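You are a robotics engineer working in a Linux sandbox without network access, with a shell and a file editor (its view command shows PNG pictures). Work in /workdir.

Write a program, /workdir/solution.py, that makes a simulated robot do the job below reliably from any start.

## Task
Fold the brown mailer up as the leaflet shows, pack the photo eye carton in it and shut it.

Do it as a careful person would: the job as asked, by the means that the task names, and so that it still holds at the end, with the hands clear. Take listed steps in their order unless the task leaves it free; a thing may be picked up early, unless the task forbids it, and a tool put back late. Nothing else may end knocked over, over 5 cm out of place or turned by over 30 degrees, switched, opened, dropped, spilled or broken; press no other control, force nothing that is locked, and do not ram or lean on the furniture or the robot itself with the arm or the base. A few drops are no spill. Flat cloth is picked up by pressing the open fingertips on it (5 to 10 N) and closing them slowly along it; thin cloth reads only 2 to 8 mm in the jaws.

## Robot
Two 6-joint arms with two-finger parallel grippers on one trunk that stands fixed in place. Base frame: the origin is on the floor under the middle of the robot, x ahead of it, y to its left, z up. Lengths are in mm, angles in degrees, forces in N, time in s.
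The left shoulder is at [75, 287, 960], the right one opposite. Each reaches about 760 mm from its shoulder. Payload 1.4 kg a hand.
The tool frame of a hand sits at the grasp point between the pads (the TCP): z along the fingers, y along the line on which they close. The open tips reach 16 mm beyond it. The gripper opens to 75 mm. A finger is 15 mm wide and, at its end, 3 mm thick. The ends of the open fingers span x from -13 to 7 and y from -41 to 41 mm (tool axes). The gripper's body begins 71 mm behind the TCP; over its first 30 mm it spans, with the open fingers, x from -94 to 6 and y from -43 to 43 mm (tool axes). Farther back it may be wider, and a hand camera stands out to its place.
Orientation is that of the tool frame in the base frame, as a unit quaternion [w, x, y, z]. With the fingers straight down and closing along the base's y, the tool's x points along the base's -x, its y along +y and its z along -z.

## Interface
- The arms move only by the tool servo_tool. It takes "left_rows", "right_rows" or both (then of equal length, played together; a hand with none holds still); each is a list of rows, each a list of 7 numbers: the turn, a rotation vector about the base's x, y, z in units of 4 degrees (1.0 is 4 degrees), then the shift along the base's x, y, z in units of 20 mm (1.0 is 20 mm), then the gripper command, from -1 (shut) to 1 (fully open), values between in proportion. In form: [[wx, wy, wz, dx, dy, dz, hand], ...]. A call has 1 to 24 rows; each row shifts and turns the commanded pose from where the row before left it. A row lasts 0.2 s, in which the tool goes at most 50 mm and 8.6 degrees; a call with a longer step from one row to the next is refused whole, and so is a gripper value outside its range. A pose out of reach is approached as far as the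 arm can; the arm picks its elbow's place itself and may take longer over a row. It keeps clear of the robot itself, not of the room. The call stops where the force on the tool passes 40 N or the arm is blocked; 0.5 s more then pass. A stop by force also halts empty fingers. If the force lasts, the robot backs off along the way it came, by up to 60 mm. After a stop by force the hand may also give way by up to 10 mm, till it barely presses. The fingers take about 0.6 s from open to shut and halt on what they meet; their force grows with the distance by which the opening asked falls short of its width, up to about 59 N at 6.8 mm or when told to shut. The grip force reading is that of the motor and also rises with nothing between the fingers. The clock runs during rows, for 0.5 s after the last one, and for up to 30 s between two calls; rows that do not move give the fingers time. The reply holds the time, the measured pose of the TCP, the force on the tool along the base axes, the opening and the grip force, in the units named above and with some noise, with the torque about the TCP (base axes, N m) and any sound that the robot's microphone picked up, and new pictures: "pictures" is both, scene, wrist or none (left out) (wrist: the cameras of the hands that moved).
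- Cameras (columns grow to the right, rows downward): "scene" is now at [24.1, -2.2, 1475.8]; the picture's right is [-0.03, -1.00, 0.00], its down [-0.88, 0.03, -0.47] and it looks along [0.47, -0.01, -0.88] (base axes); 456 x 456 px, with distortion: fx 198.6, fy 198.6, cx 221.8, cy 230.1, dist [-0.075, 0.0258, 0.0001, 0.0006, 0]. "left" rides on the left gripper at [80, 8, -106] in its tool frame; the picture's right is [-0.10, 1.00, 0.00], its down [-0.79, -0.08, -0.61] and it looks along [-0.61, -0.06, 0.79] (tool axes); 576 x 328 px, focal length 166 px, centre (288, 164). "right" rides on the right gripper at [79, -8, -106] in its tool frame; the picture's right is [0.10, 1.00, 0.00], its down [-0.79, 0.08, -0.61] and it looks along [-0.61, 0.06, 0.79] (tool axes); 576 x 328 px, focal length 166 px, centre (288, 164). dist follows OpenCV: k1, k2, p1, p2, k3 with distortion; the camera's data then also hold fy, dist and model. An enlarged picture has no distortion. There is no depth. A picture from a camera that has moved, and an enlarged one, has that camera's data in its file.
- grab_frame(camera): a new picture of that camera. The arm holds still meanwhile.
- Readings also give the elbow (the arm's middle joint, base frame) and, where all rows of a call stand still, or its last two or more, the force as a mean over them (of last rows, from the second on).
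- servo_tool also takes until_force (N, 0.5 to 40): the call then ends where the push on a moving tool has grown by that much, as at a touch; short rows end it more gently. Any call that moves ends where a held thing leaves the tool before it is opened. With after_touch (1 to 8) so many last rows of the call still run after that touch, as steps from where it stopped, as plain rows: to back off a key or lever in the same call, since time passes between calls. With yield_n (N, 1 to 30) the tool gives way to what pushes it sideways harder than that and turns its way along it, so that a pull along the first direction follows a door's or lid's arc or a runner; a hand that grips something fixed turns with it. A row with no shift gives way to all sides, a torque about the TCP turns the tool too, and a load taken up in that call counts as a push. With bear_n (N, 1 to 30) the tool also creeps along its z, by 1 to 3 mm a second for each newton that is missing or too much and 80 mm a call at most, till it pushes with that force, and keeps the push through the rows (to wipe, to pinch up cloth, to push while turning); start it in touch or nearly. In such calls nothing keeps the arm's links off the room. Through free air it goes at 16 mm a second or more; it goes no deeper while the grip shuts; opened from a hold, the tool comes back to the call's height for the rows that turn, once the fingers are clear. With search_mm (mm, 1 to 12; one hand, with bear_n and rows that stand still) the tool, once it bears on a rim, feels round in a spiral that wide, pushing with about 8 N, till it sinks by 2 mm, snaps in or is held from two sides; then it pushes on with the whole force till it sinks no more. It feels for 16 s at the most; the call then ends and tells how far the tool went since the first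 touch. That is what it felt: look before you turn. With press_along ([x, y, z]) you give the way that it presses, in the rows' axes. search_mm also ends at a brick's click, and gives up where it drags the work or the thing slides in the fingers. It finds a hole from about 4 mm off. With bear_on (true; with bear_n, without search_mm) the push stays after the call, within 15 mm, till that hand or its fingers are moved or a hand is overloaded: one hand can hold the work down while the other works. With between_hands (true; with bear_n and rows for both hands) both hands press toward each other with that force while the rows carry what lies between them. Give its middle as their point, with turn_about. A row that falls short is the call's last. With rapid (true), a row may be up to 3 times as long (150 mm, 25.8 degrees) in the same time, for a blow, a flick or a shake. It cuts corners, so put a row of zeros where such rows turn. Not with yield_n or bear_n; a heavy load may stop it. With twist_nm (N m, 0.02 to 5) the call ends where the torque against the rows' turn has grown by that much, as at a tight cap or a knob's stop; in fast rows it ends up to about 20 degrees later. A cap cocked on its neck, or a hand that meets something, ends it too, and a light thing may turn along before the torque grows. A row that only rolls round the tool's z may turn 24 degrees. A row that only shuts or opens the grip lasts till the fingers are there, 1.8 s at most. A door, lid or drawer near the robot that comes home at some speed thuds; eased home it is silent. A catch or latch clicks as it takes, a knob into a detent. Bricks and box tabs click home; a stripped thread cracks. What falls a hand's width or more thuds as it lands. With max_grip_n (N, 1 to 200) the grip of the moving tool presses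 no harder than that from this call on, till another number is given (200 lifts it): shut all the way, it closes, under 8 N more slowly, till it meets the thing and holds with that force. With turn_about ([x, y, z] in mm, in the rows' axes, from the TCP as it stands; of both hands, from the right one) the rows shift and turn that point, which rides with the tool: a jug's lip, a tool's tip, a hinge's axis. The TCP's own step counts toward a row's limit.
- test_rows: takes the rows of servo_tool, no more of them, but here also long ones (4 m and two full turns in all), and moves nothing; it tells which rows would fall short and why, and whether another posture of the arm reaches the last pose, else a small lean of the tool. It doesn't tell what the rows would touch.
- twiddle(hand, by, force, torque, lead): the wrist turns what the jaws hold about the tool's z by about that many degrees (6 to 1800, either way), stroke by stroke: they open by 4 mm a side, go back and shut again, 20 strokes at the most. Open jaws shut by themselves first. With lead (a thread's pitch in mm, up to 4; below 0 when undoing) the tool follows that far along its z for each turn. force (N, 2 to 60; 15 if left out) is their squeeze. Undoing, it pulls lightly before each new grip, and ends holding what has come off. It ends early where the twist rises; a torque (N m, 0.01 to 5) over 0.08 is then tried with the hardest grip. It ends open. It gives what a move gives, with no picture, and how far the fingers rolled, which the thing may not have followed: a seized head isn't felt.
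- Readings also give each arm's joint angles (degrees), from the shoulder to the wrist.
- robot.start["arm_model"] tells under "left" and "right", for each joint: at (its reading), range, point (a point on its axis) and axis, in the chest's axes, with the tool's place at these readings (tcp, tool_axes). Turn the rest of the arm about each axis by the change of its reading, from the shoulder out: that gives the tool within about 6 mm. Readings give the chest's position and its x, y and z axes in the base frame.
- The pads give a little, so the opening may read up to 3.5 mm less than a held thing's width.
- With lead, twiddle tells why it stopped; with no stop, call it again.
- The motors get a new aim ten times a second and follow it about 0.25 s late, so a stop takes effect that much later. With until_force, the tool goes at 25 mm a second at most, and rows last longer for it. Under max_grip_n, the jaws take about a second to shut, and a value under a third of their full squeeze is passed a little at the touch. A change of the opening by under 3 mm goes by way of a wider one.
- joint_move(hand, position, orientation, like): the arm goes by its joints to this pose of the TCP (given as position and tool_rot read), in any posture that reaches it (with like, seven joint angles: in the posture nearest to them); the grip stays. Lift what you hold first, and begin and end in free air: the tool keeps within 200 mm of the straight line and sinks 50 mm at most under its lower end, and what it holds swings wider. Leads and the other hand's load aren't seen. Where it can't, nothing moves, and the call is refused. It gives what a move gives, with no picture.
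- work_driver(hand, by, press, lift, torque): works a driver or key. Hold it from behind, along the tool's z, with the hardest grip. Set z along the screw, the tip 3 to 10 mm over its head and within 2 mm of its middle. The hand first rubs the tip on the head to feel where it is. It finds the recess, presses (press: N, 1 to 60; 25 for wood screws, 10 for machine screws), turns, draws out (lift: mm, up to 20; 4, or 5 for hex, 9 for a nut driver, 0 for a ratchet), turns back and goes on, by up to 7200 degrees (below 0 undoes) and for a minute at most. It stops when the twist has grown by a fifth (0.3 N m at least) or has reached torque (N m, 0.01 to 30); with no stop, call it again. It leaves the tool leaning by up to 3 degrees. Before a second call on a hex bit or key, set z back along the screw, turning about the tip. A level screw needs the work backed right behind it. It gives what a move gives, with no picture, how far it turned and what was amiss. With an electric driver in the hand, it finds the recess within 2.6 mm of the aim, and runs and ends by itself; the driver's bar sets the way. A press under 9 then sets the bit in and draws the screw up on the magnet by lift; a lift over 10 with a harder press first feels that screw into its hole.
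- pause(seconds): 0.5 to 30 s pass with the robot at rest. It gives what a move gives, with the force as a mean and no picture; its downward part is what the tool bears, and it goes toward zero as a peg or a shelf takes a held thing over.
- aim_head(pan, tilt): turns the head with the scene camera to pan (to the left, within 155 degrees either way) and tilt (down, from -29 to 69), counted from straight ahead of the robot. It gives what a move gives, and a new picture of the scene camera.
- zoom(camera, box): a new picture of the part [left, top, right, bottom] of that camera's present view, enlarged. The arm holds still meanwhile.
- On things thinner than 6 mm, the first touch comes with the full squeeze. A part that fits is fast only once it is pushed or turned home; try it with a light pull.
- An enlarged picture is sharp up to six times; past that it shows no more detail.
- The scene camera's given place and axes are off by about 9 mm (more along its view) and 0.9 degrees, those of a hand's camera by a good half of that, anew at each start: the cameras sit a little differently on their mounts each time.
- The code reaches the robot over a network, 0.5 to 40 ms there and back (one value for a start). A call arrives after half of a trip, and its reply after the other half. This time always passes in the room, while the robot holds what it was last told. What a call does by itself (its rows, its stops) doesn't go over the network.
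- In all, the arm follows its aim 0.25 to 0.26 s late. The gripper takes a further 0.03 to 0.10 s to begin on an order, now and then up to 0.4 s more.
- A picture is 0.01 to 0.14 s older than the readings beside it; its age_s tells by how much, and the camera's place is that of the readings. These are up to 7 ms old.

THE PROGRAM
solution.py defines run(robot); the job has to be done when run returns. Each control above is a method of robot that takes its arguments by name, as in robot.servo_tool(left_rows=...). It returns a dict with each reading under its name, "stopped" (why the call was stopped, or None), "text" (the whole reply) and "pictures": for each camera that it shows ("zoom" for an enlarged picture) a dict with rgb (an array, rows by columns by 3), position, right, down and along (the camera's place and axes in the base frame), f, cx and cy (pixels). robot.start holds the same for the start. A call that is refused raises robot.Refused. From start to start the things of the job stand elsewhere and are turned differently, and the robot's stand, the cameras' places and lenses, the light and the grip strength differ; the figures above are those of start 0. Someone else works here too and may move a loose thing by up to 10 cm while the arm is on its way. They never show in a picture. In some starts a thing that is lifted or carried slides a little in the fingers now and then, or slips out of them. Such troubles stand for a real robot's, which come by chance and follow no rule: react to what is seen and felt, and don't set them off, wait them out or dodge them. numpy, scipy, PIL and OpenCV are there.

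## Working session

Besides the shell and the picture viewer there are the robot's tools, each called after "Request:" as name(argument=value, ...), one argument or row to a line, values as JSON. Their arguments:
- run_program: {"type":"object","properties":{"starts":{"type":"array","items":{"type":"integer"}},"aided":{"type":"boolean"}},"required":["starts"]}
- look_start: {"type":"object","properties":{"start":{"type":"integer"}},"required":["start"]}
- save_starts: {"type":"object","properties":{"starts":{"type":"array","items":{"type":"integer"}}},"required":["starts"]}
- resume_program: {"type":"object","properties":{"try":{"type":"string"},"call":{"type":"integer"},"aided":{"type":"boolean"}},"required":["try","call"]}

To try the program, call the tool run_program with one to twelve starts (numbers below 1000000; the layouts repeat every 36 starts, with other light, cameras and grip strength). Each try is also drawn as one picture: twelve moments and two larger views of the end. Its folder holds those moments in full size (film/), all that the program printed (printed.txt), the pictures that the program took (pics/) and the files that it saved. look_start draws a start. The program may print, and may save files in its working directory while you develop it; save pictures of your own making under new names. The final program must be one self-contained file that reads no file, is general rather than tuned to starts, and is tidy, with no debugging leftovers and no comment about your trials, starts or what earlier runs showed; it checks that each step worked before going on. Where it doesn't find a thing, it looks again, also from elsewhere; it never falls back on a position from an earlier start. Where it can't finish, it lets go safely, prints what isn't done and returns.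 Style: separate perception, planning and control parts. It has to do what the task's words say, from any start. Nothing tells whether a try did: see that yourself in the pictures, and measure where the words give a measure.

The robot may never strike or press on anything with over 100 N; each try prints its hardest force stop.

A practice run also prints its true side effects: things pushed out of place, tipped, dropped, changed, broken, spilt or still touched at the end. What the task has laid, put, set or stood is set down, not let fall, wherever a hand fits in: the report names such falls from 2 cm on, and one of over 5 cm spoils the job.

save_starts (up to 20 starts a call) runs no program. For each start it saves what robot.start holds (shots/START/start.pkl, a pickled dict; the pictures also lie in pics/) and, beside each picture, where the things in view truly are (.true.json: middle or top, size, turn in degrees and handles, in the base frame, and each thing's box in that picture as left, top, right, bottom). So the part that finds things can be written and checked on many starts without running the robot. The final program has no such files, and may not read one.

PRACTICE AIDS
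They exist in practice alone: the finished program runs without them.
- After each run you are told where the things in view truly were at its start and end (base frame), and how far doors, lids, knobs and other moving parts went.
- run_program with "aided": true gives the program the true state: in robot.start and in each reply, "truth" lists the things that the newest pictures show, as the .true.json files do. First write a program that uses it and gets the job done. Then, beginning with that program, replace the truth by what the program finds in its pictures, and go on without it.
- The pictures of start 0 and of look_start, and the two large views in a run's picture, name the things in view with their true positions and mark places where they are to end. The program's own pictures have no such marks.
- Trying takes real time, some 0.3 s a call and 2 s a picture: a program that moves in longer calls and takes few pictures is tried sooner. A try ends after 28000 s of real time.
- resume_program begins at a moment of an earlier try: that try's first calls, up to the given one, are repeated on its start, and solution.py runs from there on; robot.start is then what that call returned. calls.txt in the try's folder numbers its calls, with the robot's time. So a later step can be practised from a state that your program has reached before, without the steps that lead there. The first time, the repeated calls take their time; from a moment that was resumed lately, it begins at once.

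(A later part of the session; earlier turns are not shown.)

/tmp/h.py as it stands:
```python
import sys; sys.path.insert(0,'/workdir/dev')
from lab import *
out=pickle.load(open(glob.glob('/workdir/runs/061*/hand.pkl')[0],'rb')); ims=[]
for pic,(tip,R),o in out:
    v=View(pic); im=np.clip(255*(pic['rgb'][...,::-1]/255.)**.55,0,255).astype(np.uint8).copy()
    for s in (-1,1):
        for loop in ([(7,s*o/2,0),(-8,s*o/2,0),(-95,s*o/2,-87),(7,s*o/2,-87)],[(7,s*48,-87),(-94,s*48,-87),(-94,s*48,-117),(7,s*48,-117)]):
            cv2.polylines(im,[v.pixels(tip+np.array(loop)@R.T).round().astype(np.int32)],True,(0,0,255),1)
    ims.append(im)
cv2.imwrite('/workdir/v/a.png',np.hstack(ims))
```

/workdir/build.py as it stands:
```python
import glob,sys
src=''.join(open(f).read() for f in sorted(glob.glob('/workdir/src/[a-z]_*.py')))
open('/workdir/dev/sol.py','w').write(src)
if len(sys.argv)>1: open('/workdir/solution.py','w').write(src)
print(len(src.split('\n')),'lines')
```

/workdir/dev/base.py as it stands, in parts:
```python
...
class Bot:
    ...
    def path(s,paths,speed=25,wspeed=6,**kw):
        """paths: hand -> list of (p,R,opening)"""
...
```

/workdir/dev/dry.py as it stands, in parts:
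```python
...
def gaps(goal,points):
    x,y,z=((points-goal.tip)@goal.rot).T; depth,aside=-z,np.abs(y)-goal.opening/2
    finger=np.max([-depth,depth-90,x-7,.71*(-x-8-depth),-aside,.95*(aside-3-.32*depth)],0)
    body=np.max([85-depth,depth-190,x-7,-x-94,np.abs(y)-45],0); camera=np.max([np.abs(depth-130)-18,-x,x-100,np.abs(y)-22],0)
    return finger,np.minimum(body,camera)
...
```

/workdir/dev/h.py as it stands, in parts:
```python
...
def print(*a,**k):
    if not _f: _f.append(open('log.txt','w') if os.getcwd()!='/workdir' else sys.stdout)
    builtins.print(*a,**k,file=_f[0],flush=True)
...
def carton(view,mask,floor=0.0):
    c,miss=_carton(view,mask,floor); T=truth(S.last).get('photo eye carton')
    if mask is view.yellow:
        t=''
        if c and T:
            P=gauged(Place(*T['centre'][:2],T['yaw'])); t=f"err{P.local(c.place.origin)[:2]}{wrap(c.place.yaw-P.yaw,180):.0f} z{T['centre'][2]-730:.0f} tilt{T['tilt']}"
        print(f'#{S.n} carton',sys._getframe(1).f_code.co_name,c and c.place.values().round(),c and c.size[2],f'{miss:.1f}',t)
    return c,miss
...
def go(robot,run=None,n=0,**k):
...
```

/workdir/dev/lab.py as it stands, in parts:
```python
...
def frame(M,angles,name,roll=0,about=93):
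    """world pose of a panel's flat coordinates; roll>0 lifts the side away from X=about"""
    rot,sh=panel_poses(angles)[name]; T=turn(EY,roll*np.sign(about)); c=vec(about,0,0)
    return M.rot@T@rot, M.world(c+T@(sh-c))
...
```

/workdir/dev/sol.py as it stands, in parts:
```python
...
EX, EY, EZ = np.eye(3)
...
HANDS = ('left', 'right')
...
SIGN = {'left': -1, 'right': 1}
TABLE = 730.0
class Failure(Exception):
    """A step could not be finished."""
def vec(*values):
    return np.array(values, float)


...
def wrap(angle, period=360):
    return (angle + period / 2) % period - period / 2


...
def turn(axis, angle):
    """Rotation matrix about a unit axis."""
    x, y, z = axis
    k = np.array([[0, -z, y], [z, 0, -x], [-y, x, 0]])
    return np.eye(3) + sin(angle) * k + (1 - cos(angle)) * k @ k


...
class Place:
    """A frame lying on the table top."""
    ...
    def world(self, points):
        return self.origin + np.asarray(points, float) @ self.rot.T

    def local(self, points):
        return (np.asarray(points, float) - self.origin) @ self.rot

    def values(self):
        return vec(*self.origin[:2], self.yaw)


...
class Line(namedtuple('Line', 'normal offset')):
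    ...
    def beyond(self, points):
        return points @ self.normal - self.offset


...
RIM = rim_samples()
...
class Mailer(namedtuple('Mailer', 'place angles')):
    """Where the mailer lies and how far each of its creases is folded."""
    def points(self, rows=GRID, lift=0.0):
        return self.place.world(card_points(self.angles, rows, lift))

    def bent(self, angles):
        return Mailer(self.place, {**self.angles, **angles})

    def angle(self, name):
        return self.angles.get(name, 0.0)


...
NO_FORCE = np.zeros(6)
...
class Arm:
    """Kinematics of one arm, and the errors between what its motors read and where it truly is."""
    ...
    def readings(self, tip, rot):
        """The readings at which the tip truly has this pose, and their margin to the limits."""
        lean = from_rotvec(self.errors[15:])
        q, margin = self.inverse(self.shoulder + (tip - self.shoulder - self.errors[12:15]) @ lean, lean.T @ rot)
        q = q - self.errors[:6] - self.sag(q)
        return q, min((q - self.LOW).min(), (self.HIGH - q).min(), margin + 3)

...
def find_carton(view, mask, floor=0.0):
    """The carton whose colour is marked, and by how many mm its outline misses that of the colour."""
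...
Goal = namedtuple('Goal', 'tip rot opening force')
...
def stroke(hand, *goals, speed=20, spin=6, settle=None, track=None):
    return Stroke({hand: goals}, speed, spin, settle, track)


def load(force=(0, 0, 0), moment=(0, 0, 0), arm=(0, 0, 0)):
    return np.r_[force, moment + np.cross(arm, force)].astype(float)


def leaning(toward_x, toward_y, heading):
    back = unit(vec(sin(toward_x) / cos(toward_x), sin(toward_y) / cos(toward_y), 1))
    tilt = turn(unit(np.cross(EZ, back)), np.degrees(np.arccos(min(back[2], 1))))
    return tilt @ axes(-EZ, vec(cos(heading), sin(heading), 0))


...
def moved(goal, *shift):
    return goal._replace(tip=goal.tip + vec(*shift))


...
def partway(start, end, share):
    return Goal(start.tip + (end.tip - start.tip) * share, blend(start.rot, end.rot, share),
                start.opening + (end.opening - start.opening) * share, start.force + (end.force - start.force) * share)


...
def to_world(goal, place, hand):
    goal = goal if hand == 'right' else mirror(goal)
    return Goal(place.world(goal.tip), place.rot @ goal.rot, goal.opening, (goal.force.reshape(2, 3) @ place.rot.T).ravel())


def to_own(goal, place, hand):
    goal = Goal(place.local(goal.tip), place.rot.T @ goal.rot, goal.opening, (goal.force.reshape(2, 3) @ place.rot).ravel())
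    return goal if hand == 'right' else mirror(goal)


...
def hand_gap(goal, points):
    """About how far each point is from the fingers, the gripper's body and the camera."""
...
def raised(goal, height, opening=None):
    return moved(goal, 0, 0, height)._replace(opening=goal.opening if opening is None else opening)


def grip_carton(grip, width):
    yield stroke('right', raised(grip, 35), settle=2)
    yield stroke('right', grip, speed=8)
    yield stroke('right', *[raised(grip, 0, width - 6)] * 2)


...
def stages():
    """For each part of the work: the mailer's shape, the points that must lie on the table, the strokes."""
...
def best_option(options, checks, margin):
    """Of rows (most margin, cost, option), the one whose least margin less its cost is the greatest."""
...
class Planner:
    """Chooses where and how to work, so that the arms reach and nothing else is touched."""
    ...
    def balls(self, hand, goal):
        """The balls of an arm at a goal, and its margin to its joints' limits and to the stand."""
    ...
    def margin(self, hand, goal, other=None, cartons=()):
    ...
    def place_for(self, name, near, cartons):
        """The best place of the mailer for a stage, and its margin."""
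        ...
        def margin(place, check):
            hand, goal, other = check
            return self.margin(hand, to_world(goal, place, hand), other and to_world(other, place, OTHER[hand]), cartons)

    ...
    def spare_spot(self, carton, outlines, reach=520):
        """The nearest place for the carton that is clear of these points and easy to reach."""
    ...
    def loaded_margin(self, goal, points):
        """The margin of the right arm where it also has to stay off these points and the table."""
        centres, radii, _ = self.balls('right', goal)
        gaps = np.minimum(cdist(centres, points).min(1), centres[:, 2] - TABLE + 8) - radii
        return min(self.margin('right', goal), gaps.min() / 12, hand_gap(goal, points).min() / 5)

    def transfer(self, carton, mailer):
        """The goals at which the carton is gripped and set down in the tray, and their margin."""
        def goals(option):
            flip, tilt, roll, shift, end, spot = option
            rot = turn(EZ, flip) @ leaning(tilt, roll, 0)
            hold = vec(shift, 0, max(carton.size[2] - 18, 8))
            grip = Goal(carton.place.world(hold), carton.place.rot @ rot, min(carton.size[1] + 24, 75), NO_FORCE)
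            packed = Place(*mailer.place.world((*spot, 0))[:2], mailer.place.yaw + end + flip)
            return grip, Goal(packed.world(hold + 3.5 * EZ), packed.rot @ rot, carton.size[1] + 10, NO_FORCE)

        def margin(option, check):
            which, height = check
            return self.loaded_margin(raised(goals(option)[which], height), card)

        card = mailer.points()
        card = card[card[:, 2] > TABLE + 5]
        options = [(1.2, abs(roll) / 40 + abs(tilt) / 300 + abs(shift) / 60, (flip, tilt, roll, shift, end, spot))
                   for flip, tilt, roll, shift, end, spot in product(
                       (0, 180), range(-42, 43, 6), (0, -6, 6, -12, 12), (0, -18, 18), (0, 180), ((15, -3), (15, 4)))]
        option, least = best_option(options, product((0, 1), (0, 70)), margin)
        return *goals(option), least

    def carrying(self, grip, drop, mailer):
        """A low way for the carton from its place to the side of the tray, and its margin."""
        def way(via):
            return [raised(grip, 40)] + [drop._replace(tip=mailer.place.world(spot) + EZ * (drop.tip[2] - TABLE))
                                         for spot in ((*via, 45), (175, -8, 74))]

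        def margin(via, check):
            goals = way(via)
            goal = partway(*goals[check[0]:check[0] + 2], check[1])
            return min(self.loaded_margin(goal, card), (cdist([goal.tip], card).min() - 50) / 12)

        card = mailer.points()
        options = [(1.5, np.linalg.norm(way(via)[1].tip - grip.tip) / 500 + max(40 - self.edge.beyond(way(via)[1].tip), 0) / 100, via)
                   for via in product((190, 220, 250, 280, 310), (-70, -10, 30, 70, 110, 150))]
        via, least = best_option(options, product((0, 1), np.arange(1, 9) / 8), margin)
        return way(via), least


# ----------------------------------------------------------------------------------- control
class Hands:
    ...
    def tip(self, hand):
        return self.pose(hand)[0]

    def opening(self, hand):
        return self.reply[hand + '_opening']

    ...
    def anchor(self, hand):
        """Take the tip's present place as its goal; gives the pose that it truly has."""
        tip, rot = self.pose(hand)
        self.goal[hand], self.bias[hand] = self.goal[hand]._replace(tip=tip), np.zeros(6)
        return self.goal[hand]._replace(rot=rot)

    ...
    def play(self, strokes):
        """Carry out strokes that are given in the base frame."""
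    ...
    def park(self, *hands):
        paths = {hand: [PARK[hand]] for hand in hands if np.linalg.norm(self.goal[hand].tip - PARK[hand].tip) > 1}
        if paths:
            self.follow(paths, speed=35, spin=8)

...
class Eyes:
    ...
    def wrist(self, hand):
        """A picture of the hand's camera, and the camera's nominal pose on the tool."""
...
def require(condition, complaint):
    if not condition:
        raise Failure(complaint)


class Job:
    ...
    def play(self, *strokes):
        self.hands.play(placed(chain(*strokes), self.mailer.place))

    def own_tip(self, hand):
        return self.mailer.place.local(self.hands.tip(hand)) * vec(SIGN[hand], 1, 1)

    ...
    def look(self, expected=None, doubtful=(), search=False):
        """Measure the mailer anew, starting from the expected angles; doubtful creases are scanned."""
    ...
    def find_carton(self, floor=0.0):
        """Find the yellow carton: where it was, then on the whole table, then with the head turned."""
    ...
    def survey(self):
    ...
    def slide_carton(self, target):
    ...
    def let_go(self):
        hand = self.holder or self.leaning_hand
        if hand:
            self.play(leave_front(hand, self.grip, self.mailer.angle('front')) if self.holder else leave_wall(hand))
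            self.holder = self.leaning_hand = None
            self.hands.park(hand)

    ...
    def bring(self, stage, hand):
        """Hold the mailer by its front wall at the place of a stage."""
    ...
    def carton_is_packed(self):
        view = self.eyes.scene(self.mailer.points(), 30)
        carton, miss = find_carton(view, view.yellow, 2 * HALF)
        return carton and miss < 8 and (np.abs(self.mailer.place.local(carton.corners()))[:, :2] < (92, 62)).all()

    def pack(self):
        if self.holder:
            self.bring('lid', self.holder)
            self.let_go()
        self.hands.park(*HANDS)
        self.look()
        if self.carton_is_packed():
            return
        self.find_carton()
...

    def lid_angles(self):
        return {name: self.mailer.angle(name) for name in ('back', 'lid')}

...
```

```bash
cd /workdir && cat dev/h.py dev/tpack.py; cat solution.py; cat runs/102_start14/log.txt | tail -30
```

```text
"""dev harness: logs estimates against the truth, saves looks and states"""
import sys,pickle,glob,os,time,builtins,traceback
sys.path.insert(0,'/workdir/dev')
import sol
from sol import *
np.set_printoptions(precision=1,suppress=True,linewidth=220)
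_f=[]
def print(*a,**k):
    if not _f: _f.append(open('log.txt','w') if os.getcwd()!='/workdir' else sys.stdout)
    builtins.print(*a,**k,file=_f[0],flush=True)
sol.print=print
TN={'left outer wall':'left outer','left wall top':'left top','left inner wall':'left inner','right outer wall':'right outer','right wall top':'right top','right inner wall':'right inner','front wall':'front','back wall':'back','lid':'lid','tuck flap':'flap','left lid wing':'left wing','right lid wing':'right wing','left front ear':'left front ear','right front ear':'right front ear','left back ear':'left back ear','right back ear':'right back ear'}
AB=dict(zip(TN.values(),'Lo Lt Li Ro Rt Ri F B lid flap Lw Rw LF RF LB RB'.split()))
def truth(r): return {t['name']:t for t in r.get('truth',[])}
def tangles(r):
    T=truth(r); return {a:T['brown mailer '+k]['now'] for k,a in TN.items() if 'brown mailer '+k in T}
def tplace(r):
    T=truth(r); m=T.get('brown mailer')
    if m is None: return None
    A=[(0,0)];B=[m['centre'][:2]]
    for k,v in(('left outer wall',(-93,0)),('right outer wall',(93,0)),('front wall',(0,-56.5)),('back wall',(0,56.5))):
        t=T.get('brown mailer '+k)
        if t: A.append(v);B.append(t['pivot'][:2])
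    A=np.array(A,float);B=np.array(B,float); a=A-A.mean(0);b=B-B.mean(0)
    y=np.radians(m['yaw']); s=(a[:,0]*b[:,1]-a[:,1]*b[:,0]).sum()+4000*np.sin(y); c=(a*b).sum()+4000*np.cos(y)
    yaw=np.degrees(np.arctan2(s,c)); return Place(*(B.mean(0)-turn(EZ,yaw)[:2,:2]@A.mean(0)),yaw)
def extra(r): return [l for l in r['text'].split('\n') if not l.startswith(('left_','right_','chest','head','time','left joints','right joints','stops so far'))]
class S: job=None; gauge=None; n=0; last=None; view=None; share=[]; t0=time.time(); verbose=(); peek=(); step=''; stop=None; keep=True; angles={}
class Rob:
    def __init__(s,robot): s._r=robot; s.start=robot.start; s.Refused=robot.Refused
    def __getattr__(s,k):
        f=getattr(s._r,k)
        def g(**a):
            r=f(**a); S.n+=1; S.last=r; S.angles.update(tangles(r))
            if k=='servo_tool':
                e=extra(r)
                if r['stopped'] or e: print(f'   #{S.n} !',*[x[:90] for x in e or [r['stopped']]])
            return r
        return g
def gauged(P):
    if P is None or S.gauge is None: return P
    a,b=S.gauge; return Place(*b.world(a.local(P.origin))[:2],P.yaw-a.yaw+b.yaw)
_blank=Job.find_blank
def find_blank(s):
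    r=_blank(s)
    if r and tplace(S.last): S.gauge=(tplace(S.last),s.mailer.place)
    return r
Job.find_blank=find_blank
_fit=sol.fit_mailer
def fit(view,m,sp):
    r=_fit(view,m,sp); S.view=view; S.share.append(r[1]); return r
sol.fit_mailer=fit
_scene=Eyes.scene
def scene(s,*a,**k):
    v=_scene(s,*a,**k); S.zoom=S.last; return v
Eyes.scene=scene
_look=Job.look
def look(s,expected=None,doubtful=(),search=False,**k):
    S.share=[]; start=s.mailer
    try: _look(s,expected,doubtful,search,**k)
    finally:
        P=gauged(tplace(S.last)); A=tangles(S.last); m=s.mailer; t=''
        if P: t=f'err{P.local(m.place.origin)[:2]}{wrap(m.place.yaw-P.yaw):.1f} mv{start.place.local(P.origin)[:2].round()}{wrap(P.yaw-start.place.yaw):.0f} '
        names=[n for n in NAMES[1:] if n in doubtful or n in (expected or ()) and not n.endswith(('top','inner')) or (n in A and abs(A[n]-m.angle(n))>(14 if 'ear' in n or n.endswith(('top','inner')) else 6))]
        t+=' '.join(f"{AB[n]}{m.angle(n):.0f}/{A[n]:.0f}" if n in A else f"{AB[n]}{m.angle(n):.0f}/?" for n in names)
        print(f'#{S.n} look',sys._getframe(1).f_code.co_name,' '.join(f'{x:.2f}' for x in S.share),t)
        if S.keep and S.view is not None:
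            v=S.view; pic=S.zoom['pictures']['zoom']
            pickle.dump(dict(n=S.n,pic={**pic,'rgb':cv2.imencode('.png',pic['rgb'])[1]},position=v.position,rot=v.rot,hidden=np.packbits(v.hidden),start=(start.place.values(),start.angles),expected=expected,doubtful=doubtful,search=search,true=(P and P.values(),A),est=(m.place.values(),m.angles),step=S.step,who=sys._getframe(1).f_code.co_name),open('looks.pkl','ab'))
Job.look=look
def peek(tag=''):
    j=S.job; r=S.last
    try: j.eyes.scene(j.mailer.bent({'back':60}).points(),10)
    except Exception as e: print('peek failed',e)
    A=tangles(S.last); P=gauged(tplace(S.last)); M=j.mailer.place
    return ' '.join(f'{AB[k]}={v:.0f}' for k,v in A.items() if abs(v)>1.5 and (not S.only or AB[k] in S.only))+(f' dM{M.local(P.origin)[:2]}{wrap(P.yaw-M.yaw):.0f}' if P else '')
S.only=()
_play=Hands.play
def play(s,strokes):
    for it in strokes:
        _play(s,[it])
        if S.step in S.verbose or S.step in S.peek:
            h=next(iter(it.paths)); M=S.job.mailer.place; p,R=s.pose(h); g=s.goal[h]; f=vec(SIGN[h],1,1); n=S.n
            print(f' #{n}',h[0],M.local(p)*f,'e',(p-g.tip)@M.rot*f,f'{np.linalg.norm(to_rotvec(R@g.rot.T)):.0f}d o{s.opening(h):.1f} g{s.reply[h+"_grasp_force"]:.0f}',peek() if S.step in S.peek and not it.settle else '')
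Hands.play=play
def save(j):
    r=j.hands.robot; j.hands.robot=j.eyes.robot=None
    try: pickle.dump((j,S.gauge,S.angles),open(f'state{S.n}.pkl','wb'))
    finally: j.hands.robot=j.eyes.robot=r
_attempt=Job.attempt
class Halt(Exception): pass
def attempt(s,text,step,*a,**k):
    S.step=step+''.join('_'+x[0] for x in a)
    if S.step==S.stop: raise Halt
    save(s); print(f'== #{S.n} {S.step} t{time.time()-S.t0:.0f}')
    if S.tries: k['tries']=S.tries
    return _attempt(s,text,step,*a,**k)
S.tries=None
Job.attempt=attempt
_places=Planner.places
def places(s,start,cartons):
    r=_places(s,start,cartons); print('places',f'd{s.edge.offset:.0f}',len(cartons),*[f'{n[:2]}({p.origin[0]:.0f},{p.origin[1]:.0f},{p.yaw:.0f})' for n,p in r[0].items()],f'{r[1]:.1f}'); return r
Planner.places=places
_carton=sol.find_carton
def carton(view,mask,floor=0.0):
    c,miss=_carton(view,mask,floor); T=truth(S.last).get('photo eye carton')
    if mask is view.yellow:
        t=''
        if c and T:
            P=gauged(Place(*T['centre'][:2],T['yaw'])); t=f"err{P.local(c.place.origin)[:2]}{wrap(c.place.yaw-P.yaw,180):.0f} z{T['centre'][2]-730:.0f} tilt{T['tilt']}"
        print(f'#{S.n} carton',sys._getframe(1).f_code.co_name,c and c.place.values().round(),c and c.size[2],f'{miss:.1f}',t)
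    return c,miss
sol.find_carton=carton
_transfer=Planner.transfer
def transfer(s,c,m):
    r=_transfer(s,c,m); print('transfer',f'{r[2]:.1f} back',-r[1].rot[:,2]@m.place.rot,'x',r[1].rot[:,0]@m.place.rot); return r
Planner.transfer=transfer
def go(robot,run=None,n=0,**k):
    for a,b in k.items(): setattr(S,a,b)
    rob=Rob(robot); S.n=n; S.last=robot.start
    if run:
        j,S.gauge,S.angles=pickle.load(open(glob.glob(f'/workdir/runs/{run}*/state{n}.pkl')[0],'rb')); j.hands.robot=j.eyes.robot=rob
        if j.planner: j.planner.stages=Planner(j.planner.arms,None,None,None).stages
    else: j=Job(rob)
    S.job=j
    if 'prep' in k: k['prep'](j)
    try:
        j.work(); print('DONE',' '.join(f'{AB[k]}={v:.0f}' for k,v in S.angles.items()))
    except Halt: save(j); print(f'== #{S.n} halted')
    except Failure as f: print('GAVE UP',f,' '.join(f'{AB[k]}={v:.0f}' for k,v in S.angles.items()))
    except Exception: print(traceback.format_exc()[-900:])
    print(f'calls {S.n} real {time.time()-S.t0:.0f}s cpu {time.process_time():.0f}s sim {j.hands.reply["time"]:.0f}s')
import sys,pickle,time
sys.path.insert(0,'/workdir/dev')
from sol import *
np.set_printoptions(precision=0,suppress=True,linewidth=200)
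D=pickle.load(open('/workdir/data/survey.pkl','rb'))
arms={h:Arm(h,(60,-300*SIGN[h],960)) for h in HANDS}
for k in range(18):
    m,e,l,y,g=D[k]; t=time.time()
    P=Planner(arms,e,l,[g] if g else [])
    tg,mg=P.place_for('lid',Place(374,123,-95),[y])
    M=Mailer(tg,{**P.stages['lid'].angles,'back':86})
    grip,drop,m1=P.transfer(y,M); way,m2=P.carrying(grip,drop,M); A=arms['right']
    print(k,tg.values(),f'e{e.beyond(tg.origin):.0f} {mg:.1f} c',tg.local(y.place.origin)[:2],f'{m1:.1f} {m2:.1f}',tg.local(drop.tip)[:2],-100*drop.rot[:,2]@tg.rot,round(drop.rot[:,0]@tg.rot[:,0]),'via',tg.local(way[1].tip)[:2],f'e{min(e.beyond(w.tip) for w in way):.0f}','j6',vec(*[A.readings(x.tip,x.rot)[0][5] for x in (grip,drop)]),f'{time.time()-t:.1f}s')
import sys; sys.path.insert(0,'/workdir/dev')
from h import *
def run(robot):
    go(robot,'096',187,tries=1,peek=('lock_side_r',),only=('Ro','Rt','Ri','B','F','RF','RB'))
 #244 r [218.8   8.7  13.2] e [ 0.8  0.7 -1.8] 1d o0.0 g41 
 #245 r [182.3   7.1  37.7] e [ 2.3 -0.9 -2.3] 1d o0.0 g40 Ro=26 Rt=2 F=90 B=84 RF=83 RB=79 dM[ 1.4 -1.1]0
 #247 r [98.   0.3 96.9] e [-0.   0.3  1.4] 1d o0.0 g40 Ro=85 Rt=5 Ri=4 F=89 RF=89 RB=89 dM[ 1.4 -1.2]0
 #249 r [111.1  75.1  90.2] e [ 7.6  1.8 -2.7] 2d o74.9 g0 Ro=82 Rt=4 Ri=4 F=90 B=89 RB=89 dM[ 1.1 -0.1]1
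 #251 r [107.9  14.   91.9] e [ 4.4  8.6 -1.1] 1d o75.0 g1 Ro=84 Rt=4 Ri=4 F=90 RF=89 RB=89 dM[ 1.2 -0.5]0
 #253 r [101.9 -15.5  93.5] e [ 4.9 -5.5 -1.5] 2d o0.0 g40 Ro=84 Rt=4 Ri=3 F=87 B=84 RF=89 RB=88 dM[ 1.4 -0.7]-0
 #255 r [ 68.8 -13.6  73.4] e [7.9 0.4 1.9] 1d o0.0 g40 Ro=90 Rt=49 Ri=12 F=87 RF=90 RB=90 dM[ 1.4 -0.7]-0
 #257 r [ 70.3 -10.1  55.4] e [-1.7 -4.1 -2.6] 1d o49.4 g0 Ro=90 Rt=84 Ri=10 F=87 B=84 RF=90 RB=90 dM[ 1.2 -0.7]-0
 #259 r [73.8 -9.  31.1] e [-2.7 -3.   3.1] 1d o41.0 g0 Ro=90 Rt=92 Ri=38 F=87 B=84 RF=90 RB=90 dM[ 1.2 -0.7]-0
 #261 r [77.9 -8.2 23.7] e [-3.6 -2.2  3.7] 1d o33.3 g1 Ro=90 Rt=93 Ri=53 F=87 B=85 RF=90 RB=90 dM[ 1.1 -0.5]-0
 #263 r [88.8 -5.2 27.4] e [-1.7  0.8  0.7] 1d o9.9 g11 Ro=90 Rt=70 Ri=110 F=87 B=85 RF=90 RB=90 dM[0.2 0.3]1
 #265 r [ 93.1 -11.3   5.8] e [  2.6  -5.3 -17.6] 2d o13.8 g1 Ro=90 Rt=78 Ri=102 F=87 B=85 RF=90 RB=90 dM[ 1.3 -0.5]-0
 #267 r [87.3 -8.1  7.5] e [-0.2 -2.1 -4.5] 1d o18.9 g0 Ro=90 Rt=78 Ri=101 F=87 B=85 RF=90 RB=90 dM[ 1.3 -0.5]-0
 #269 r [90.1 -4.9 11.1] e [-0.4  1.1  0.6] 1d o10.3 g11 Ro=90 Rt=79 Ri=102 F=87 B=85 RF=90 RB=90 dM[ 1.1 -0.1]0
   #271 ! heard: click, click
 #271 r [91.4 -6.2  5. ] e [ 0.9 -0.2 -2.1] 1d o14.1 g0 Ro=90 Rt=80 Ri=100 F=87 B=85 RF=90 RB=90 dM[ 0.7 -0.2]0
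 #273 r [92.6 -5.7  7.6] e [ 5.1  0.3 -4.4] 1d o19.0 g0 Ro=90 Rt=80 Ri=99 F=87 B=85 RF=90 RB=90 dM[ 0.7 -0.2]0
 #275 r [201.8  -6.3 123.9] e [ 1.8  3.7 -1.1] 2d o35.1 g0 Rt=80 Ri=99 F=87 B=85 RF=90 dM[ 0.9 -0.1]0
#277 look lock_side 0.60 err[-1.1 -0.5]-0.2 mv[ 1. -0.]0 B84/85 RF90/90 RB90/? Ro89/?
== #277 pack t235
#281 look bring 0.86 err[-0.5 -0.6]-0.1 mv[-1.  1.]0 
#285 look pack 0.91 err[-0.4 -1.2]-0.1 mv[0. 1.]0 
#286 carton carton_is_packed None None inf 
#287 carton find_carton [ 560. -183.  120.] 26 0.9 err[0.3 2. ]0 z13 tilt0
transfer 0.5 back [ 0.1 -0.   1. ] x [ 1.   0.  -0.1]
#290 carton pack [ 563. -183.  120.] 26 1.0 err[-1.4 -1. ]0 z13 tilt0
   #306 ! stopped in row 1 (right hand): the force on the tool passed its limit at 40 N (the reading
Trouble in the step "pack the carton": the arm was stopped: stopped in row 1 (right hand): the force on the tool passed its limit at 40 N (the readings are from after the stop); the commanded pose is now the measured one.
GAVE UP pack the carton Lo=90 Lt=81 Li=98 Ri=99 LF=90 LB=90 Ro=90 Rt=80 F=89 B=88 lid=15 Lw=0 RF=90 RB=90 flap=0 Rw=1
calls 309 real 287s cpu 9s sim 506s
```

```bash
cd /workdir && python3 build.py && cat > dev/tpack2.py <<'E'
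import sys,pickle,time
sys.path.insert(0,'/workdir/dev')
from sol import *
np.set_printoptions(precision=0,suppress=True,linewidth=200)
D=pickle.load(open('/workdir/data/survey.pkl','rb'))
arms={h:Arm(h,(60,-300*SIGN[h],960)) for h in HANDS}
for k in range(18):
    m,e,l,y,g=D[k]; t=time.time()
    P=Planner(arms,e,l,[g] if g else [])
    tg,mg=P.place_for('lid',Place(374,123,-95),[y])
    M=Mailer(tg,{**P.stages['lid'].angles,'back':86})
    grip,drop,m1=P.transfer(y,M)
    card=M.points(); card=card[card[:,2]>TABLE+5]
    s=''
    for nm,g0 in(('g',grip),('d',drop)):
        for h in (0,70):
            goal=raised(g0,h)
            c,r,mm=P.balls('right',goal); gaps=np.minimum(cdist(c,card).min(1),c[:,2]-TABLE+8)-r
            hg=hand_gap(goal,card)
            s+=f' |{nm}{h} m{P.margin("right",goal):.1f} b{gaps.argmin()}:{gaps.min():.0f} h{hg.min():.0f}{tg.local(card[hg.argmin()]) if nm=="d" else ""}'
    print(k,tg.values(),f'{m1:.1f}',-100*drop.rot[:,2]@tg.rot,round(drop.rot[:,0]@tg.rot[:,0]),s)
E
python3 dev/tpack2.py
```

```text
2121 lines
0 [386.  46. -89.] 0.3 [-10. -10.  99.] 1  |g0 m0.3 b21:21 h41 |g70 m0.3 b18:75 h55 |d0 m2.2 b10:10 h5[-55. -57.  54.] |d70 m1.4 b14:19 h11[-38.  69. 185.]
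1 [374. 118. -88.] 0.6 [50. -9. 86.] 1  |g0 m1.7 b21:25 h124 |g70 m1.3 b21:95 h148 |d0 m4.4 b10:7 h4[ 50. -57.  54.] |d70 m5.1 b18:18 h9[ 77.  68. 167.]
2 [374.  45. -89.] 1.0 [-10. -10.  99.] 1  |g0 m2.0 b21:21 h20 |g70 m2.0 b15:47 h38 |d0 m2.6 b10:11 h5[-55. -57.  54.] |d70 m1.6 b14:19 h11[-38.  69. 185.]
3 [374.  48. -88.] 0.2 [ 21. -10.  97.] 1  |g0 m0.8 b21:24 h59 |g70 m0.3 b21:94 h75 |d0 m4.6 b10:9 h1[ 26. -56.  54.] |d70 m3.8 b18:27 h17[ 34.  70. 194.]
4 [386. 100. -90.] 0.4 [59. -8. 81.] 1  |g0 m1.9 b21:25 h85 |g70 m1.5 b21:95 h102 |d0 m4.7 b10:4 h2[ 59. -57.  54.] |d70 m5.3 b18:17 h8[ 85.  67. 155.]
5 [386.  52. -88.] 0.1 [ 31. -10.  95.] 1  |g0 m1.4 b21:25 h35 |g70 m0.8 b24:72 h39 |d0 m4.6 b10:1 h6[ 42. -56.  54.] |d70 m4.2 b18:19 h11[ 61.  69. 176.]
6 [362. 154. -88.] 0.3 [59. -8. 81.] 1  |g0 m0.6 b21:25 h134 |g70 m0.3 b21:95 h157 |d0 m4.3 b10:10 h2[ 59. -56.  54.] |d70 m5.0 b18:18 h8[ 85.  67. 155.]
7 [374.  49. -90.] 0.2 [ 31. -10.  95.] 1  |g0 m1.6 b21:25 h30 |g70 m1.0 b19:60 h32 |d0 m4.8 b10:2 h6[ 42. -57.  54.] |d70 m4.3 b18:19 h11[ 61.  69. 176.]
8 [386.  47. -89.] 0.1 [ 31. -10.  95.] 1  |g0 m1.9 b21:24 h63 |g70 m1.4 b24:89 h63 |d0 m4.7 b10:1 h6[ 42. -56.  54.] |d70 m4.2 b18:19 h11[ 61.  69. 176.]
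9 [386.  45. -90.] 0.2 [ 21. -10.  97.] 1  |g0 m1.9 b21:24 h36 |g70 m1.3 b19:78 h52 |d0 m4.5 b10:8 h1[ 26. -57.  54.] |d70 m3.7 b18:27 h17[ 34.  70. 194.]
10 [374.  48. -88.] 0.3 [ -0. -10.  99.] 1  |g0 m1.1 b21:22 h27 |g70 m0.6 b19:66 h43 |d0 m3.4 b10:11 h1[-30. -56.  54.] |d70 m2.4 b18:27 h18[-75.  70. 195.]
11 [386.  40. -90.] 0.3 [ -0. -10.  99.] 1  |g0 m2.0 b21:22 h94 |g70 m1.2 b21:92 h98 |d0 m3.3 b10:10 h1[ 18. -56.  54.] |d70 m2.4 b18:27 h18[-75.  70. 195.]
12 [386.  51. -89.] 0.3 [ -0. -10.  99.] 1  |g0 m1.2 b21:22 h22 |g70 m0.6 b17:48 h28 |d0 m3.2 b10:10 h1[ 18. -57.  54.] |d70 m2.2 b18:27 h18[-75.  70. 195.]
13 [386.  96. -90.] 0.4 [ 21. -10.  97.] 1  |g0 m1.2 b21:24 h17 |g70 m0.6 b19:46 h27 |d0 m3.5 b10:5 h7[ 34. -57.  54.] |d70 m2.8 b18:20 h11[ 43.  69. 185.]
14 [374.  45. -88.] 0.9 [-10. -10.  99.] 1  |g0 m1.8 b21:21 h13 |g70 m1.8 b15:30 h26 |d0 m2.6 b10:11 h5[-55. -57.  54.] |d70 m1.6 b14:19 h11[-38.  69. 185.]
15 [374. 116. -89.] 0.3 [59. -8. 81.] 1  |g0 m0.6 b21:25 h100 |g70 m0.3 b21:95 h119 |d0 m4.6 b10:6 h2[ 59. -56.  54.] |d70 m5.3 b18:17 h8[ 85.  67. 155.]
16 [374.  63. -88.] 0.3 [-10. -10.  99.] 1  |g0 m0.3 b14:11 h5 |g70 m0.3 b14:12 h13 |d0 m1.8 b10:11 h5[-55. -56.  54.] |d70 m1.2 b14:19 h11[-38.  69. 185.]
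17 [374. 133. -89.] 0.5 [59. -8. 81.] 1  |g0 m1.7 b21:24 h156 |g70 m1.3 b21:94 h179 |d0 m4.4 b10:7 h2[ 59. -56.  54.] |d70 m5.1 b18:18 h8[ 85.  67. 155.]
```

```bash
cd /workdir && cat > /tmp/ed.py <<'E'
import re
def sub(path,start,end,new):
    s=open(path).read(); i=s.index(start); j=s.index(end,i) if end else len(s)
    open(path,'w').write(s[:i]+new+s[j:])
def rep(path,old,new,count=1):
    s=open(path).read(); assert s.count(old)>=1,old
    assert count!=1 or s.count(old)==1,('many',old)
    open(path,'w').write(s.replace(old,new))
E
cp /tmp/ed.py dev/ed.py
cat > /tmp/e1.py <<'E'
import sys; sys.path.insert(0,'/workdir/dev')
from ed import *
sub('src/e_strokes.py','def grip_carton(',None,'''def grip_carton(grip, width, via):
    """Pick the carton up and carry it low over the table; these strokes are in the base frame."""
    yield stroke('right', raised(grip, 35), settle=2)
    yield stroke('right', grip, speed=8)
    yield stroke('right', *[raised(grip, 0, width - 6)] * 2)
    yield stroke('right', raised(grip, 35, width - 6), raised(via, 0, width - 6), speed=15)


def way_into_tray(drop):
    """From beside the tray, well in front of the lid, to above the carton's place in it."""
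    return [moved(drop, 165, -25, 70), moved(drop, 0, -25, 70), raised(drop, 62)]


def lower_carton(way, drop, width):
    yield stroke('right', *[raised(goal, 0, width - 6) for goal in (*way, raised(drop, 55))], speed=15, settle=2.5)
    yield stroke('right', raised(drop, 14, width - 6), speed=10)
    yield stroke('right', raised(drop, 0, width - 6)._replace(force=load(-4 * EZ)), speed=4)


def leave_carton(drop, way=()):
    yield stroke('right', raised(drop, 1))
    yield stroke('right', raised(drop, 62), *way, speed=15)
''')
sub('src/f_places.py','    def transfer(',None,'''    def transfer(self, carton, mailer):
        """The goals at which the carton is gripped and set down in the tray, and their margin."""
        def goals(option):
            flip, tilt, roll, shift, end = option
            rot = turn(EZ, flip) @ leaning(tilt, roll, 0)
            hold = vec(shift, 0, max(carton.size[2] - 18, 8))
            grip = Goal(carton.place.world(hold), carton.place.rot @ rot, min(carton.size[1] + 24, 75), NO_FORCE)
            packed = Place(*mailer.place.world((12, -roll / 2, 0))[:2], mailer.place.yaw + end + flip)
            return grip, Goal(packed.world(hold + 3.5 * EZ), packed.rot @ rot, carton.size[1] + 10, NO_FORCE)

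        def margin(option, check):
            share, height = check
            goal = raised(partway(*goals(option), share), height)
            return self.loaded_margin(goal, (card, yielding)[share]) if share in (0, 1) else self.margin('right', goal)

        card, yielding = mailer.points(), mailer.bent({'lid': mailer.angle('lid') - 15}).points()
        options = [(1.2, abs(roll) / 30 + abs(tilt) / 300 + abs(shift) / 60
                    + abs(wrap(mailer.place.yaw + end + flip - carton.place.yaw)) / 600, (flip, tilt, roll, shift, end))
                   for flip, tilt, roll, shift, end in product((0, 180), range(-42, 43, 6), (0, -6, 6), (0, -18, 18), (0, 180))]
        option, least = best_option(options, [*product((0, 1), (0, 60)), *product((0.25, 0.5, 0.75), [40])], margin)
        return *goals(option), least

    def carrying(self, grip, drop, mailer):
        """The goal by which the carton comes to the side of the tray, and the margin of that way."""
        def way(spot):
            own = to_own(drop, mailer.place, 'right')
            goals = moved(own, *spot, 40), way_into_tray(own)[0]
            return [raised(grip, 35)] + [to_world(goal, mailer.place, 'right') for goal in goals]

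        def margin(spot, check):
            goal = partway(*way(spot)[check[0]:check[0] + 2], check[1])
            return min(self.loaded_margin(goal, card), (cdist([goal.tip], card).min() - 50) / 12)

        card = mailer.points()
        vias = {spot: way(spot)[1] for spot in product((180, 210, 240, 270, 300), (-70, -25, 20, 60, 100, 140))}
        options = [(1.5, np.linalg.norm(via.tip - grip.tip) / 500 + max(40 - self.edge.beyond(via.tip), 0) / 100, spot)
                   for spot, via in vias.items()]
        spot, least = best_option(options, product((0, 1), np.arange(1, 9) / 8), margin)
        return vias[spot], least
''')
rep('src/f_places.py','''        gaps = np.minimum(cdist(centres, points).min(1), centres[:, 2] - TABLE + 8) - radii
        return min(self.margin('right', goal), gaps.min() / 12, hand_gap(goal, points).min() / 5)''','''        gaps = np.minimum(cdist(centres, points).min(1), centres[:, 2] - TABLE + 8) - radii
        return min(self.margin('right', goal), gaps.min() / 12, hand_gap(goal, points[points[:, 2] > TABLE + 5]).min() / 5)''')
sub('src/h_job.py','    def pack(self):','    def lid_angles','''    def reach_carton(self):
        """Bring the open hand over the carton; gives the goals to grip it, carry it and set it down."""
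        for _ in range(5):
            self.find_carton()
            grip, drop, margin = self.planner.transfer(self.carton, self.mailer)
            via, room = self.planner.carrying(grip, drop, self.mailer)
            if min(margin, room) < 0.25:
                self.slide_carton(self.planner.spare_spot(self.carton, self.mailer.points(RIM[::3]), 470))
                continue
            self.hands.play([stroke('right', raised(grip, 70), speed=30, spin=8, settle=3)])
            view, _ = self.eyes.wrist('right')
            seen, miss = find_carton(view, view.yellow)
            if miss < 4 and np.linalg.norm(seen.place.origin - self.carton.place.origin) < 12:
                return moved(grip, *(seen.place.origin - self.carton.place.origin)), via, drop
            self.hands.park('right')
        raise Failure('the hand does not get at the carton')

    def pack(self):
        def held():
            return self.hands.opening('right') > width - 4.5

        if self.holder:
            self.bring('lid', self.holder)
            self.let_go()
        self.hands.park(*HANDS)
        self.look()
        if self.carton_is_packed():
            return
        grip, via, drop = self.reach_carton()
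        drop, width = to_own(drop, self.mailer.place, 'right'), self.carton.size[1]
        way = way_into_tray(drop)
        try:
            self.hands.play(grip_carton(grip, width, via))
            self.look()
            require(held(), 'the carton is not between the fingers')
            self.play(lower_carton(way, drop, width))
            require(self.own_tip('right')[2] < drop.tip[2] + 16, 'the carton does not go down into the tray')
        except Failure:
            if held():
                now = self.hands.anchor('right')._replace(force=NO_FORCE)
                self.hands.play(lower_carton([raised(now, TABLE + 85 - now.tip[2]), raised(via, 30)], grip, width))
                self.hands.play(leave_carton(grip))
            raise
        self.play(leave_carton(drop, way[::-1]))
        self.hands.park('right')
        self.look()
        require(self.carton_is_packed(), 'the carton does not lie in the tray')

''')
E
python3 /tmp/e1.py && python3 build.py && cat > dev/tpack.py <<'E'
import sys,pickle,time
sys.path.insert(0,'/workdir/dev')
from sol import *
np.set_printoptions(precision=0,suppress=True,linewidth=200)
D=pickle.load(open('/workdir/data/survey.pkl','rb'))
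arms={h:Arm(h,(60,-300*SIGN[h],960)) for h in HANDS}
for k in range(18):
    m,e,l,y,g=D[k]; t=time.time()
    P=Planner(arms,e,l,[g] if g else [])
    tg,mg=P.place_for('lid',Place(374,123,-95),[y])
    M=Mailer(tg,{**P.stages['lid'].angles,'back':86})
    grip,drop,m1=P.transfer(y,M); via,m2=P.carrying(grip,drop,M); A=arms['right']
    card=M.points()
    w=[to_world(x,tg,'right') for x in way_into_tray(to_own(drop,tg,'right'))]
    m3=min(P.loaded_margin(partway(w[0],w[1],s),card) for s in np.linspace(0,1,9))
    print(k,tg.values(),f'e{e.beyond(tg.origin):.0f} {mg:.1f} c',tg.local(y.place.origin)[:2],f'{m1:.1f} {m2:.1f} {m3:.1f}',tg.local(drop.tip)[:2],-100*drop.rot[:,2]@tg.rot,round(drop.rot[:,0]@tg.rot[:,0]),'via',tg.local(via.tip)[:2],f'e{e.beyond(via.tip):.0f},{e.beyond(w[0].tip):.0f}','j6',vec(*[A.readings(x.tip,x.rot)[0][5] for x in (grip,drop)]),f'{time.time()-t:.1f}s')
E
python3 dev/tpack.py
```

```text
2141 lines
0 [386.  46. -89.] e159 2.0 c [162. 167.] 1.2 1.5 2.9 [12. -0.] [31. -0. 95.] 1 via [222. 100.] e77,18 j6 [-58. -45.] 3.2s
1 [374. 118. -88.] e105 0.9 c [286. 266.] 1.1 1.5 3.0 [12.  0.] [59. -0. 81.] 1 via [222. 140.] e51,-36 j6 [-18. -39.] 3.6s
2 [374.  45. -89.] e141 2.0 c [250. 166.] 1.2 1.5 2.0 [12. -0.] [  0.   0. 100.] 1 via [252.  20.] e-20,-0 j6 [-95. -41.] 2.0s
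3 [374.  48. -88.] e195 2.0 c [255. 224.] 0.8 1.5 2.9 [12.  3.] [ 40. -10.  91.] 1 via [252. 143.] e123,56 j6 [-79. -44.] 2.4s
4 [386. 100. -90.] e105 1.1 c [215. 270.] 1.1 1.5 2.9 [12. -0.] [59. -0. 81.] 1 via [222. 140.] e51,-36 j6 [-19. -39.] 3.7s
5 [386.  52. -88.] e105 2.0 c [163. 192.] 1.2 1.5 2.9 [12.  0.] [41. -0. 91.] 1 via [222. 140.] e51,-36 j6 [-11. -46.] 1.8s
6 [362. 154. -88.] e105 0.3 c [227. 277.] 0.5 1.5 3.0 [12.  0.] [67. -0. 74.] 1 via [192. 100.] e43,-36 j6 [-39. -34.] 4.9s
7 [374.  49. -90.] e105 2.0 c [114. 187.] 1.2 1.5 2.9 [12. -0.] [50.  0. 87.] 1 via [192. 140.] e72,-36 j6 [-54. -44.] 3.3s
8 [386.  47. -89.] e195 2.0 c [231. 196.] 1.2 1.5 2.9 [12. -0.] [31. -0. 95.] 1 via [252. 140.] e121,54 j6 [  6. -45.] 3.9s
9 [386.  45. -90.] e195 2.0 c [202. 177.] 1.2 1.5 2.9 [12. -0.] [31.  0. 95.] 1 via [252. 140.] e121,54 j6 [-19. -45.] 2.5s
10 [374.  48. -88.] e159 2.0 c [215. 142.] 1.2 1.2 2.7 [12.  0.] [10. -0. 99.] 1 via [312. 140.] e43,18 j6 [-11. -42.] 2.2s
11 [386.  40. -90.] e213 2.0 c [317. 126.] 1.2 1.5 1.9 [12. -0.] [  0.   0. 100.] 1 via [312.  60.] e39,72 j6 [ 14. -42.] 2.7s
12 [386.  51. -89.] e159 2.0 c [188. 154.] 1.2 1.5 2.9 [12. -0.] [21. -0. 98.] 1 via [282. 140.] e64,18 j6 [-51. -44.] 2.4s
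13 [386.  96. -90.] e105 1.2 c [167. 160.] 1.2 1.4 3.0 [12. -0.] [31.  0. 95.] 1 via [222. 140.] e51,-36 j6 [-25. -40.] 3.5s
14 [374.  45. -88.] e141 2.0 c [221. 171.] 1.2 1.4 2.0 [12.  0.] [  0.   0. 100.] 1 via [252.  20.] e-20,-0 j6 [-98. -41.] 2.0s
15 [374. 116. -89.] e105 0.9 c [229. 298.] 0.8 1.5 2.9 [12. -0.] [67. -0. 74.] 1 via [222. 140.] e51,-36 j6 [-17. -37.] 4.5s
16 [374.  63. -88.] e105 1.9 c [206. 145.] 1.0 1.5 2.2 [-6. -0.] [10.  0. 99.] 1 via [294.  60.] e-56,-24 j6 [ 55. -41.] 2.7s
17 [374. 133. -89.] e105 0.6 c [275. 270.] 0.8 1.5 2.9 [12. -0.] [67. -0. 74.] 1 via [222. 140.] e51,-36 j6 [-40. -36.] 4.2s
```

```bash
cd /workdir && cat > solution.py <<'E'
import sys; sys.path.insert(0,'/workdir/dev')
from h import *
def run(robot):
    go(robot,'102',277,tries=1,verbose=('pack','fold_wing_l','fold_wing_r','fold_flap','shut_lid'))
E
```

```text
(no output)
```

Request:
resume_program(
  try="runs/102_start14",
  call=277,
  aided=true,
)

```text
start 14: the program ran to its end; ended at 517 s after 34 calls; force stops 0; side effects: none; picture: runs/103_start14/film.png
truly, at the start (base frame, mm): brown mailer middle [382.0, 86.0, 731.0], turned -81.0 degrees; photo eye carton middle [549.0, -175.0, 743.0], turned 117.0 degrees; brown mailer inside top [386.0, 86.0, 733.0], turned -81.0 degrees; brown mailer left front ear middle [283.0, 185.0, 731.0], turned to -0.0 degrees (shut 90.0, open 0.0); brown mailer front wall middle [301.0, 72.0, 731.0], turned to 0.0 degrees (shut 90.0, open 0.0); brown mailer left outer wall middle [363.0, 204.0, 731.0], turned to -0.0 degrees (shut 90.0, open 0.0); brown mailer left wall top middle [358.0, 233.0, 731.0], turned to 0.0 degrees (shut 90.0, open 0.0); brown mailer left inner wall middle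 [353.0, 262.0, 731.0], turned to 0.0 degrees (shut 90.0, open 0.0); brown mailer left back ear middle [444.0, 212.0, 731.0], turned to 0.0 degrees (shut 90.0, open 0.0); brown mailer back wall middle [465.0, 99.0, 731.0], turned to -0.0 degrees (shut 90.0, open 0.0); brown mailer right front ear middle [321.0, -41.0, 731.0], turned to -0.0 degrees (shut 90.0, open 0.0); brown mailer right outer wall middle [402.0, -33.0, 731.0], turned to -0.0 degrees (shut 90.0, open 0.0); brown mailer left lid wing middle [529.0, 212.0, 731.0], turned to 0.0 degrees (shut 90.0, open 0.0); brown mailer right wall top middle [407.0, -62.0, 731.0], turned to 0.0 degrees (shut 90.0, open 0.0); brown mailer right back ear middle [482.0, -14.0, 731.0], turned to 0.0 degrees (shut 90.0, open 0.0); brown mailer lid middle [545.0, 112.0, 731.0], turned to -0.0 degrees (shut 90.0, open 0.0)
truly, at the end (base frame, mm): brown mailer middle [386.0, 58.0, 731.0], turned -89.0 degrees; photo eye carton middle [557.0, -186.0, 743.0], turned 119.0 degrees; brown mailer inside top [390.0, 58.0, 733.0], turned -89.0 degrees; leaflet middle [595.0, 368.0, 863.0], turned -39.0 degrees; brown mailer left wall top middle [384.0, 148.0, 785.0], turned to 81.0 degrees (shut 90.0, open 0.0); brown mailer left lid wing middle [451.0, 160.0, 840.0], turned to 0.3 degrees (shut 90.0, open 0.0); brown mailer left front ear middle [352.0, 147.0, 757.0], turned to 89.5 degrees (shut 90.0, open 0.0); brown mailer left outer wall middle [384.0, 151.0, 758.0], turned to 89.5 degrees (shut 90.0, open 0.0); brown mailer left inner wall middle [384.0, 144.0, 760.0], turned to 98.1 degrees (shut 90.0, open 0.0); brown mailer left back ear middle [418.0, 149.0, 759.0], turned to 89.4 degrees (shut 90.0, open 0.0)
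truly, parts that move: brown mailer left front ear turns from 90 (shut) to 0 (open) degrees: -0 at the start, -0 to 90.1 on the way, 89.5 at the end; brown mailer front wall turns from 90 (shut) to 0 (open) degrees: 0 at the start, 0 to 91.2 on the way, 89.2 at the end; brown mailer left outer wall turns from 90 (shut) to 0 (open) degrees: -0 at the start, -0 to 90.5 on the way, 89.5 at the end; brown mailer left wall top turns from 90 (shut) to 0 (open) degrees: 0 at the start, 0 to 97 on the way, 81 at the end; brown mailer left inner wall turns from 90 (shut) to 0 (open) degrees: 0 at the start, 0 to 109.2 on the way, 98.1 at the end; brown mailer left back ear turns from 90 (shut) to 0 (open) degrees: 0 at the start, 0 to 93.1 on the way, 89.4 at the end; brown mailer back wall turns from 90 (shut) to 0 (open) degrees: -0 at the start, -0 to 88.7 on the way, 84.9 at the end; brown mailer right front ear turns from 90 (shut) to 0 (open) degrees: -0 at the start, -3.7 to 155.6 on the way, 89.5 at the end
```

```bash
cd /workdir && cat runs/103_start14/log.txt; ls runs/103_start14 runs/103_start14/pics | head -40
```

```text
== #277 pack t169
 #279 l [-34.8 -40.5  28.6] e [ 1.  -1.8  0.6] 0d o2.3 g53 
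 #280 l [-32.9 -39.1  23.8] e [ 2.9 -0.4 -0.3] 0d o2.3 g54 
#281 look bring 0.79 err[-0.6 -0.6]-0.1 mv[-1.  1.]0 
 #282 l [ 51.4 -57.4  22.9] e [ 2.3 -0.9 -0.9] 1d o24.3 g0 
 #283 l [ 82.1 -52.9  86.4] e [ 3.   3.4 -2.4] 1d o24.3 g0 
#285 look pack 0.90 err[-0.5 -1.4]-0.3 mv[1. 1.]0 
#286 carton carton_is_packed None None inf 
#287 carton find_carton [ 560. -183.  120.] 26 0.9 err[0.3 2.1]-0 z13 tilt0
transfer 1.2 back [0. 0. 1.] x [ 1. -0.  0.]
 #288 r [245.8 166.3  77.8] e [-1.8 -0.8 -0.2] 1d o72.0 g0 
#289 carton reach_carton [ 558. -181.  121.] 26 6.0 err[2.5 3. ]1 z13 tilt0
#291 carton find_carton [ 560. -183.  120.] 26 1.0 err[0.2 1.9]0 z13 tilt0
transfer 1.2 back [0. 0. 1.] x [ 1. -0.  0.]
 #292 r [247.6 166.9  76.5] e [ 0.1 -0.4 -1.5] 2d o72.2 g0 
#293 carton reach_carton [ 559. -181.  121.] 26 6.1 err[2.  2.3]2 z13 tilt0
#295 carton find_carton [ 560. -182.  120.] 26 1.0 err[0.3 1.8]0 z13 tilt0
transfer 1.2 back [0. 0. 1.] x [ 1. -0.  0.]
 #296 r [247.1 167.8  77.4] e [-0.3  0.4 -0.6] 2d o72.3 g0 
#297 carton reach_carton [ 559. -182.  121.] 26 5.7 err[1.5 2.5]2 z13 tilt0
#299 carton find_carton [ 560. -183.  120.] 26 1.0 err[0.2 1.9]0 z13 tilt0
transfer 1.2 back [0. 0. 1.] x [ 1. -0.  0.]
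 #303 r [247.4 166.1  76.1] e [-0.1 -1.2 -1.9] 0d o71.9 g0 
#304 carton reach_carton [ 558. -182.  122.] 26 4.9 err[1.9 2.9]3 z13 tilt0
#306 carton find_carton [ 560. -183.  120.] 26 1.0 err[0.2 1.9]0 z13 tilt0
transfer 1.2 back [0. 0. 1.] x [ 1. -0.  0.]
 #309 r [247.1 167.5  80.1] e [-0.4  0.2  2.1] 0d o72.0 g0 
#310 carton reach_carton [ 559. -182.  121.] 26 5.3 err[1.6 2.4]1 z13 tilt0
Trouble in the step "pack the carton": the hand does not get at the carton.
GAVE UP pack the carton Lo=90 Lt=81 Li=98 Ri=99 LF=90 LB=89 Ro=90 Rt=80 F=89 B=85 lid=-1 Lw=0 RF=90 RB=90 flap=0 Rw=-1
calls 311 real 209s cpu 3s sim 517s
runs/103_start14:
calls.txt
film
film.png
log.txt
looks.pkl
pics
printed.txt
solution.py
state277.pkl

runs/103_start14/pics:
323_zoom.json
323_zoom.png
327_zoom.json
327_zoom.png
331_zoom.json
331_zoom.png
332_zoom.json
332_zoom.png
333_zoom.json
333_zoom.png
336_right.json
336_right.png
338_zoom.json
338_zoom.png
340_right.json
340_right.png
342_zoom.json
342_zoom.png
344_right.json
344_right.png
346_zoom.json
346_zoom.png
352_right.json
352_right.png
354_zoom.json
354_zoom.png
358_right.json
358_right.png
```

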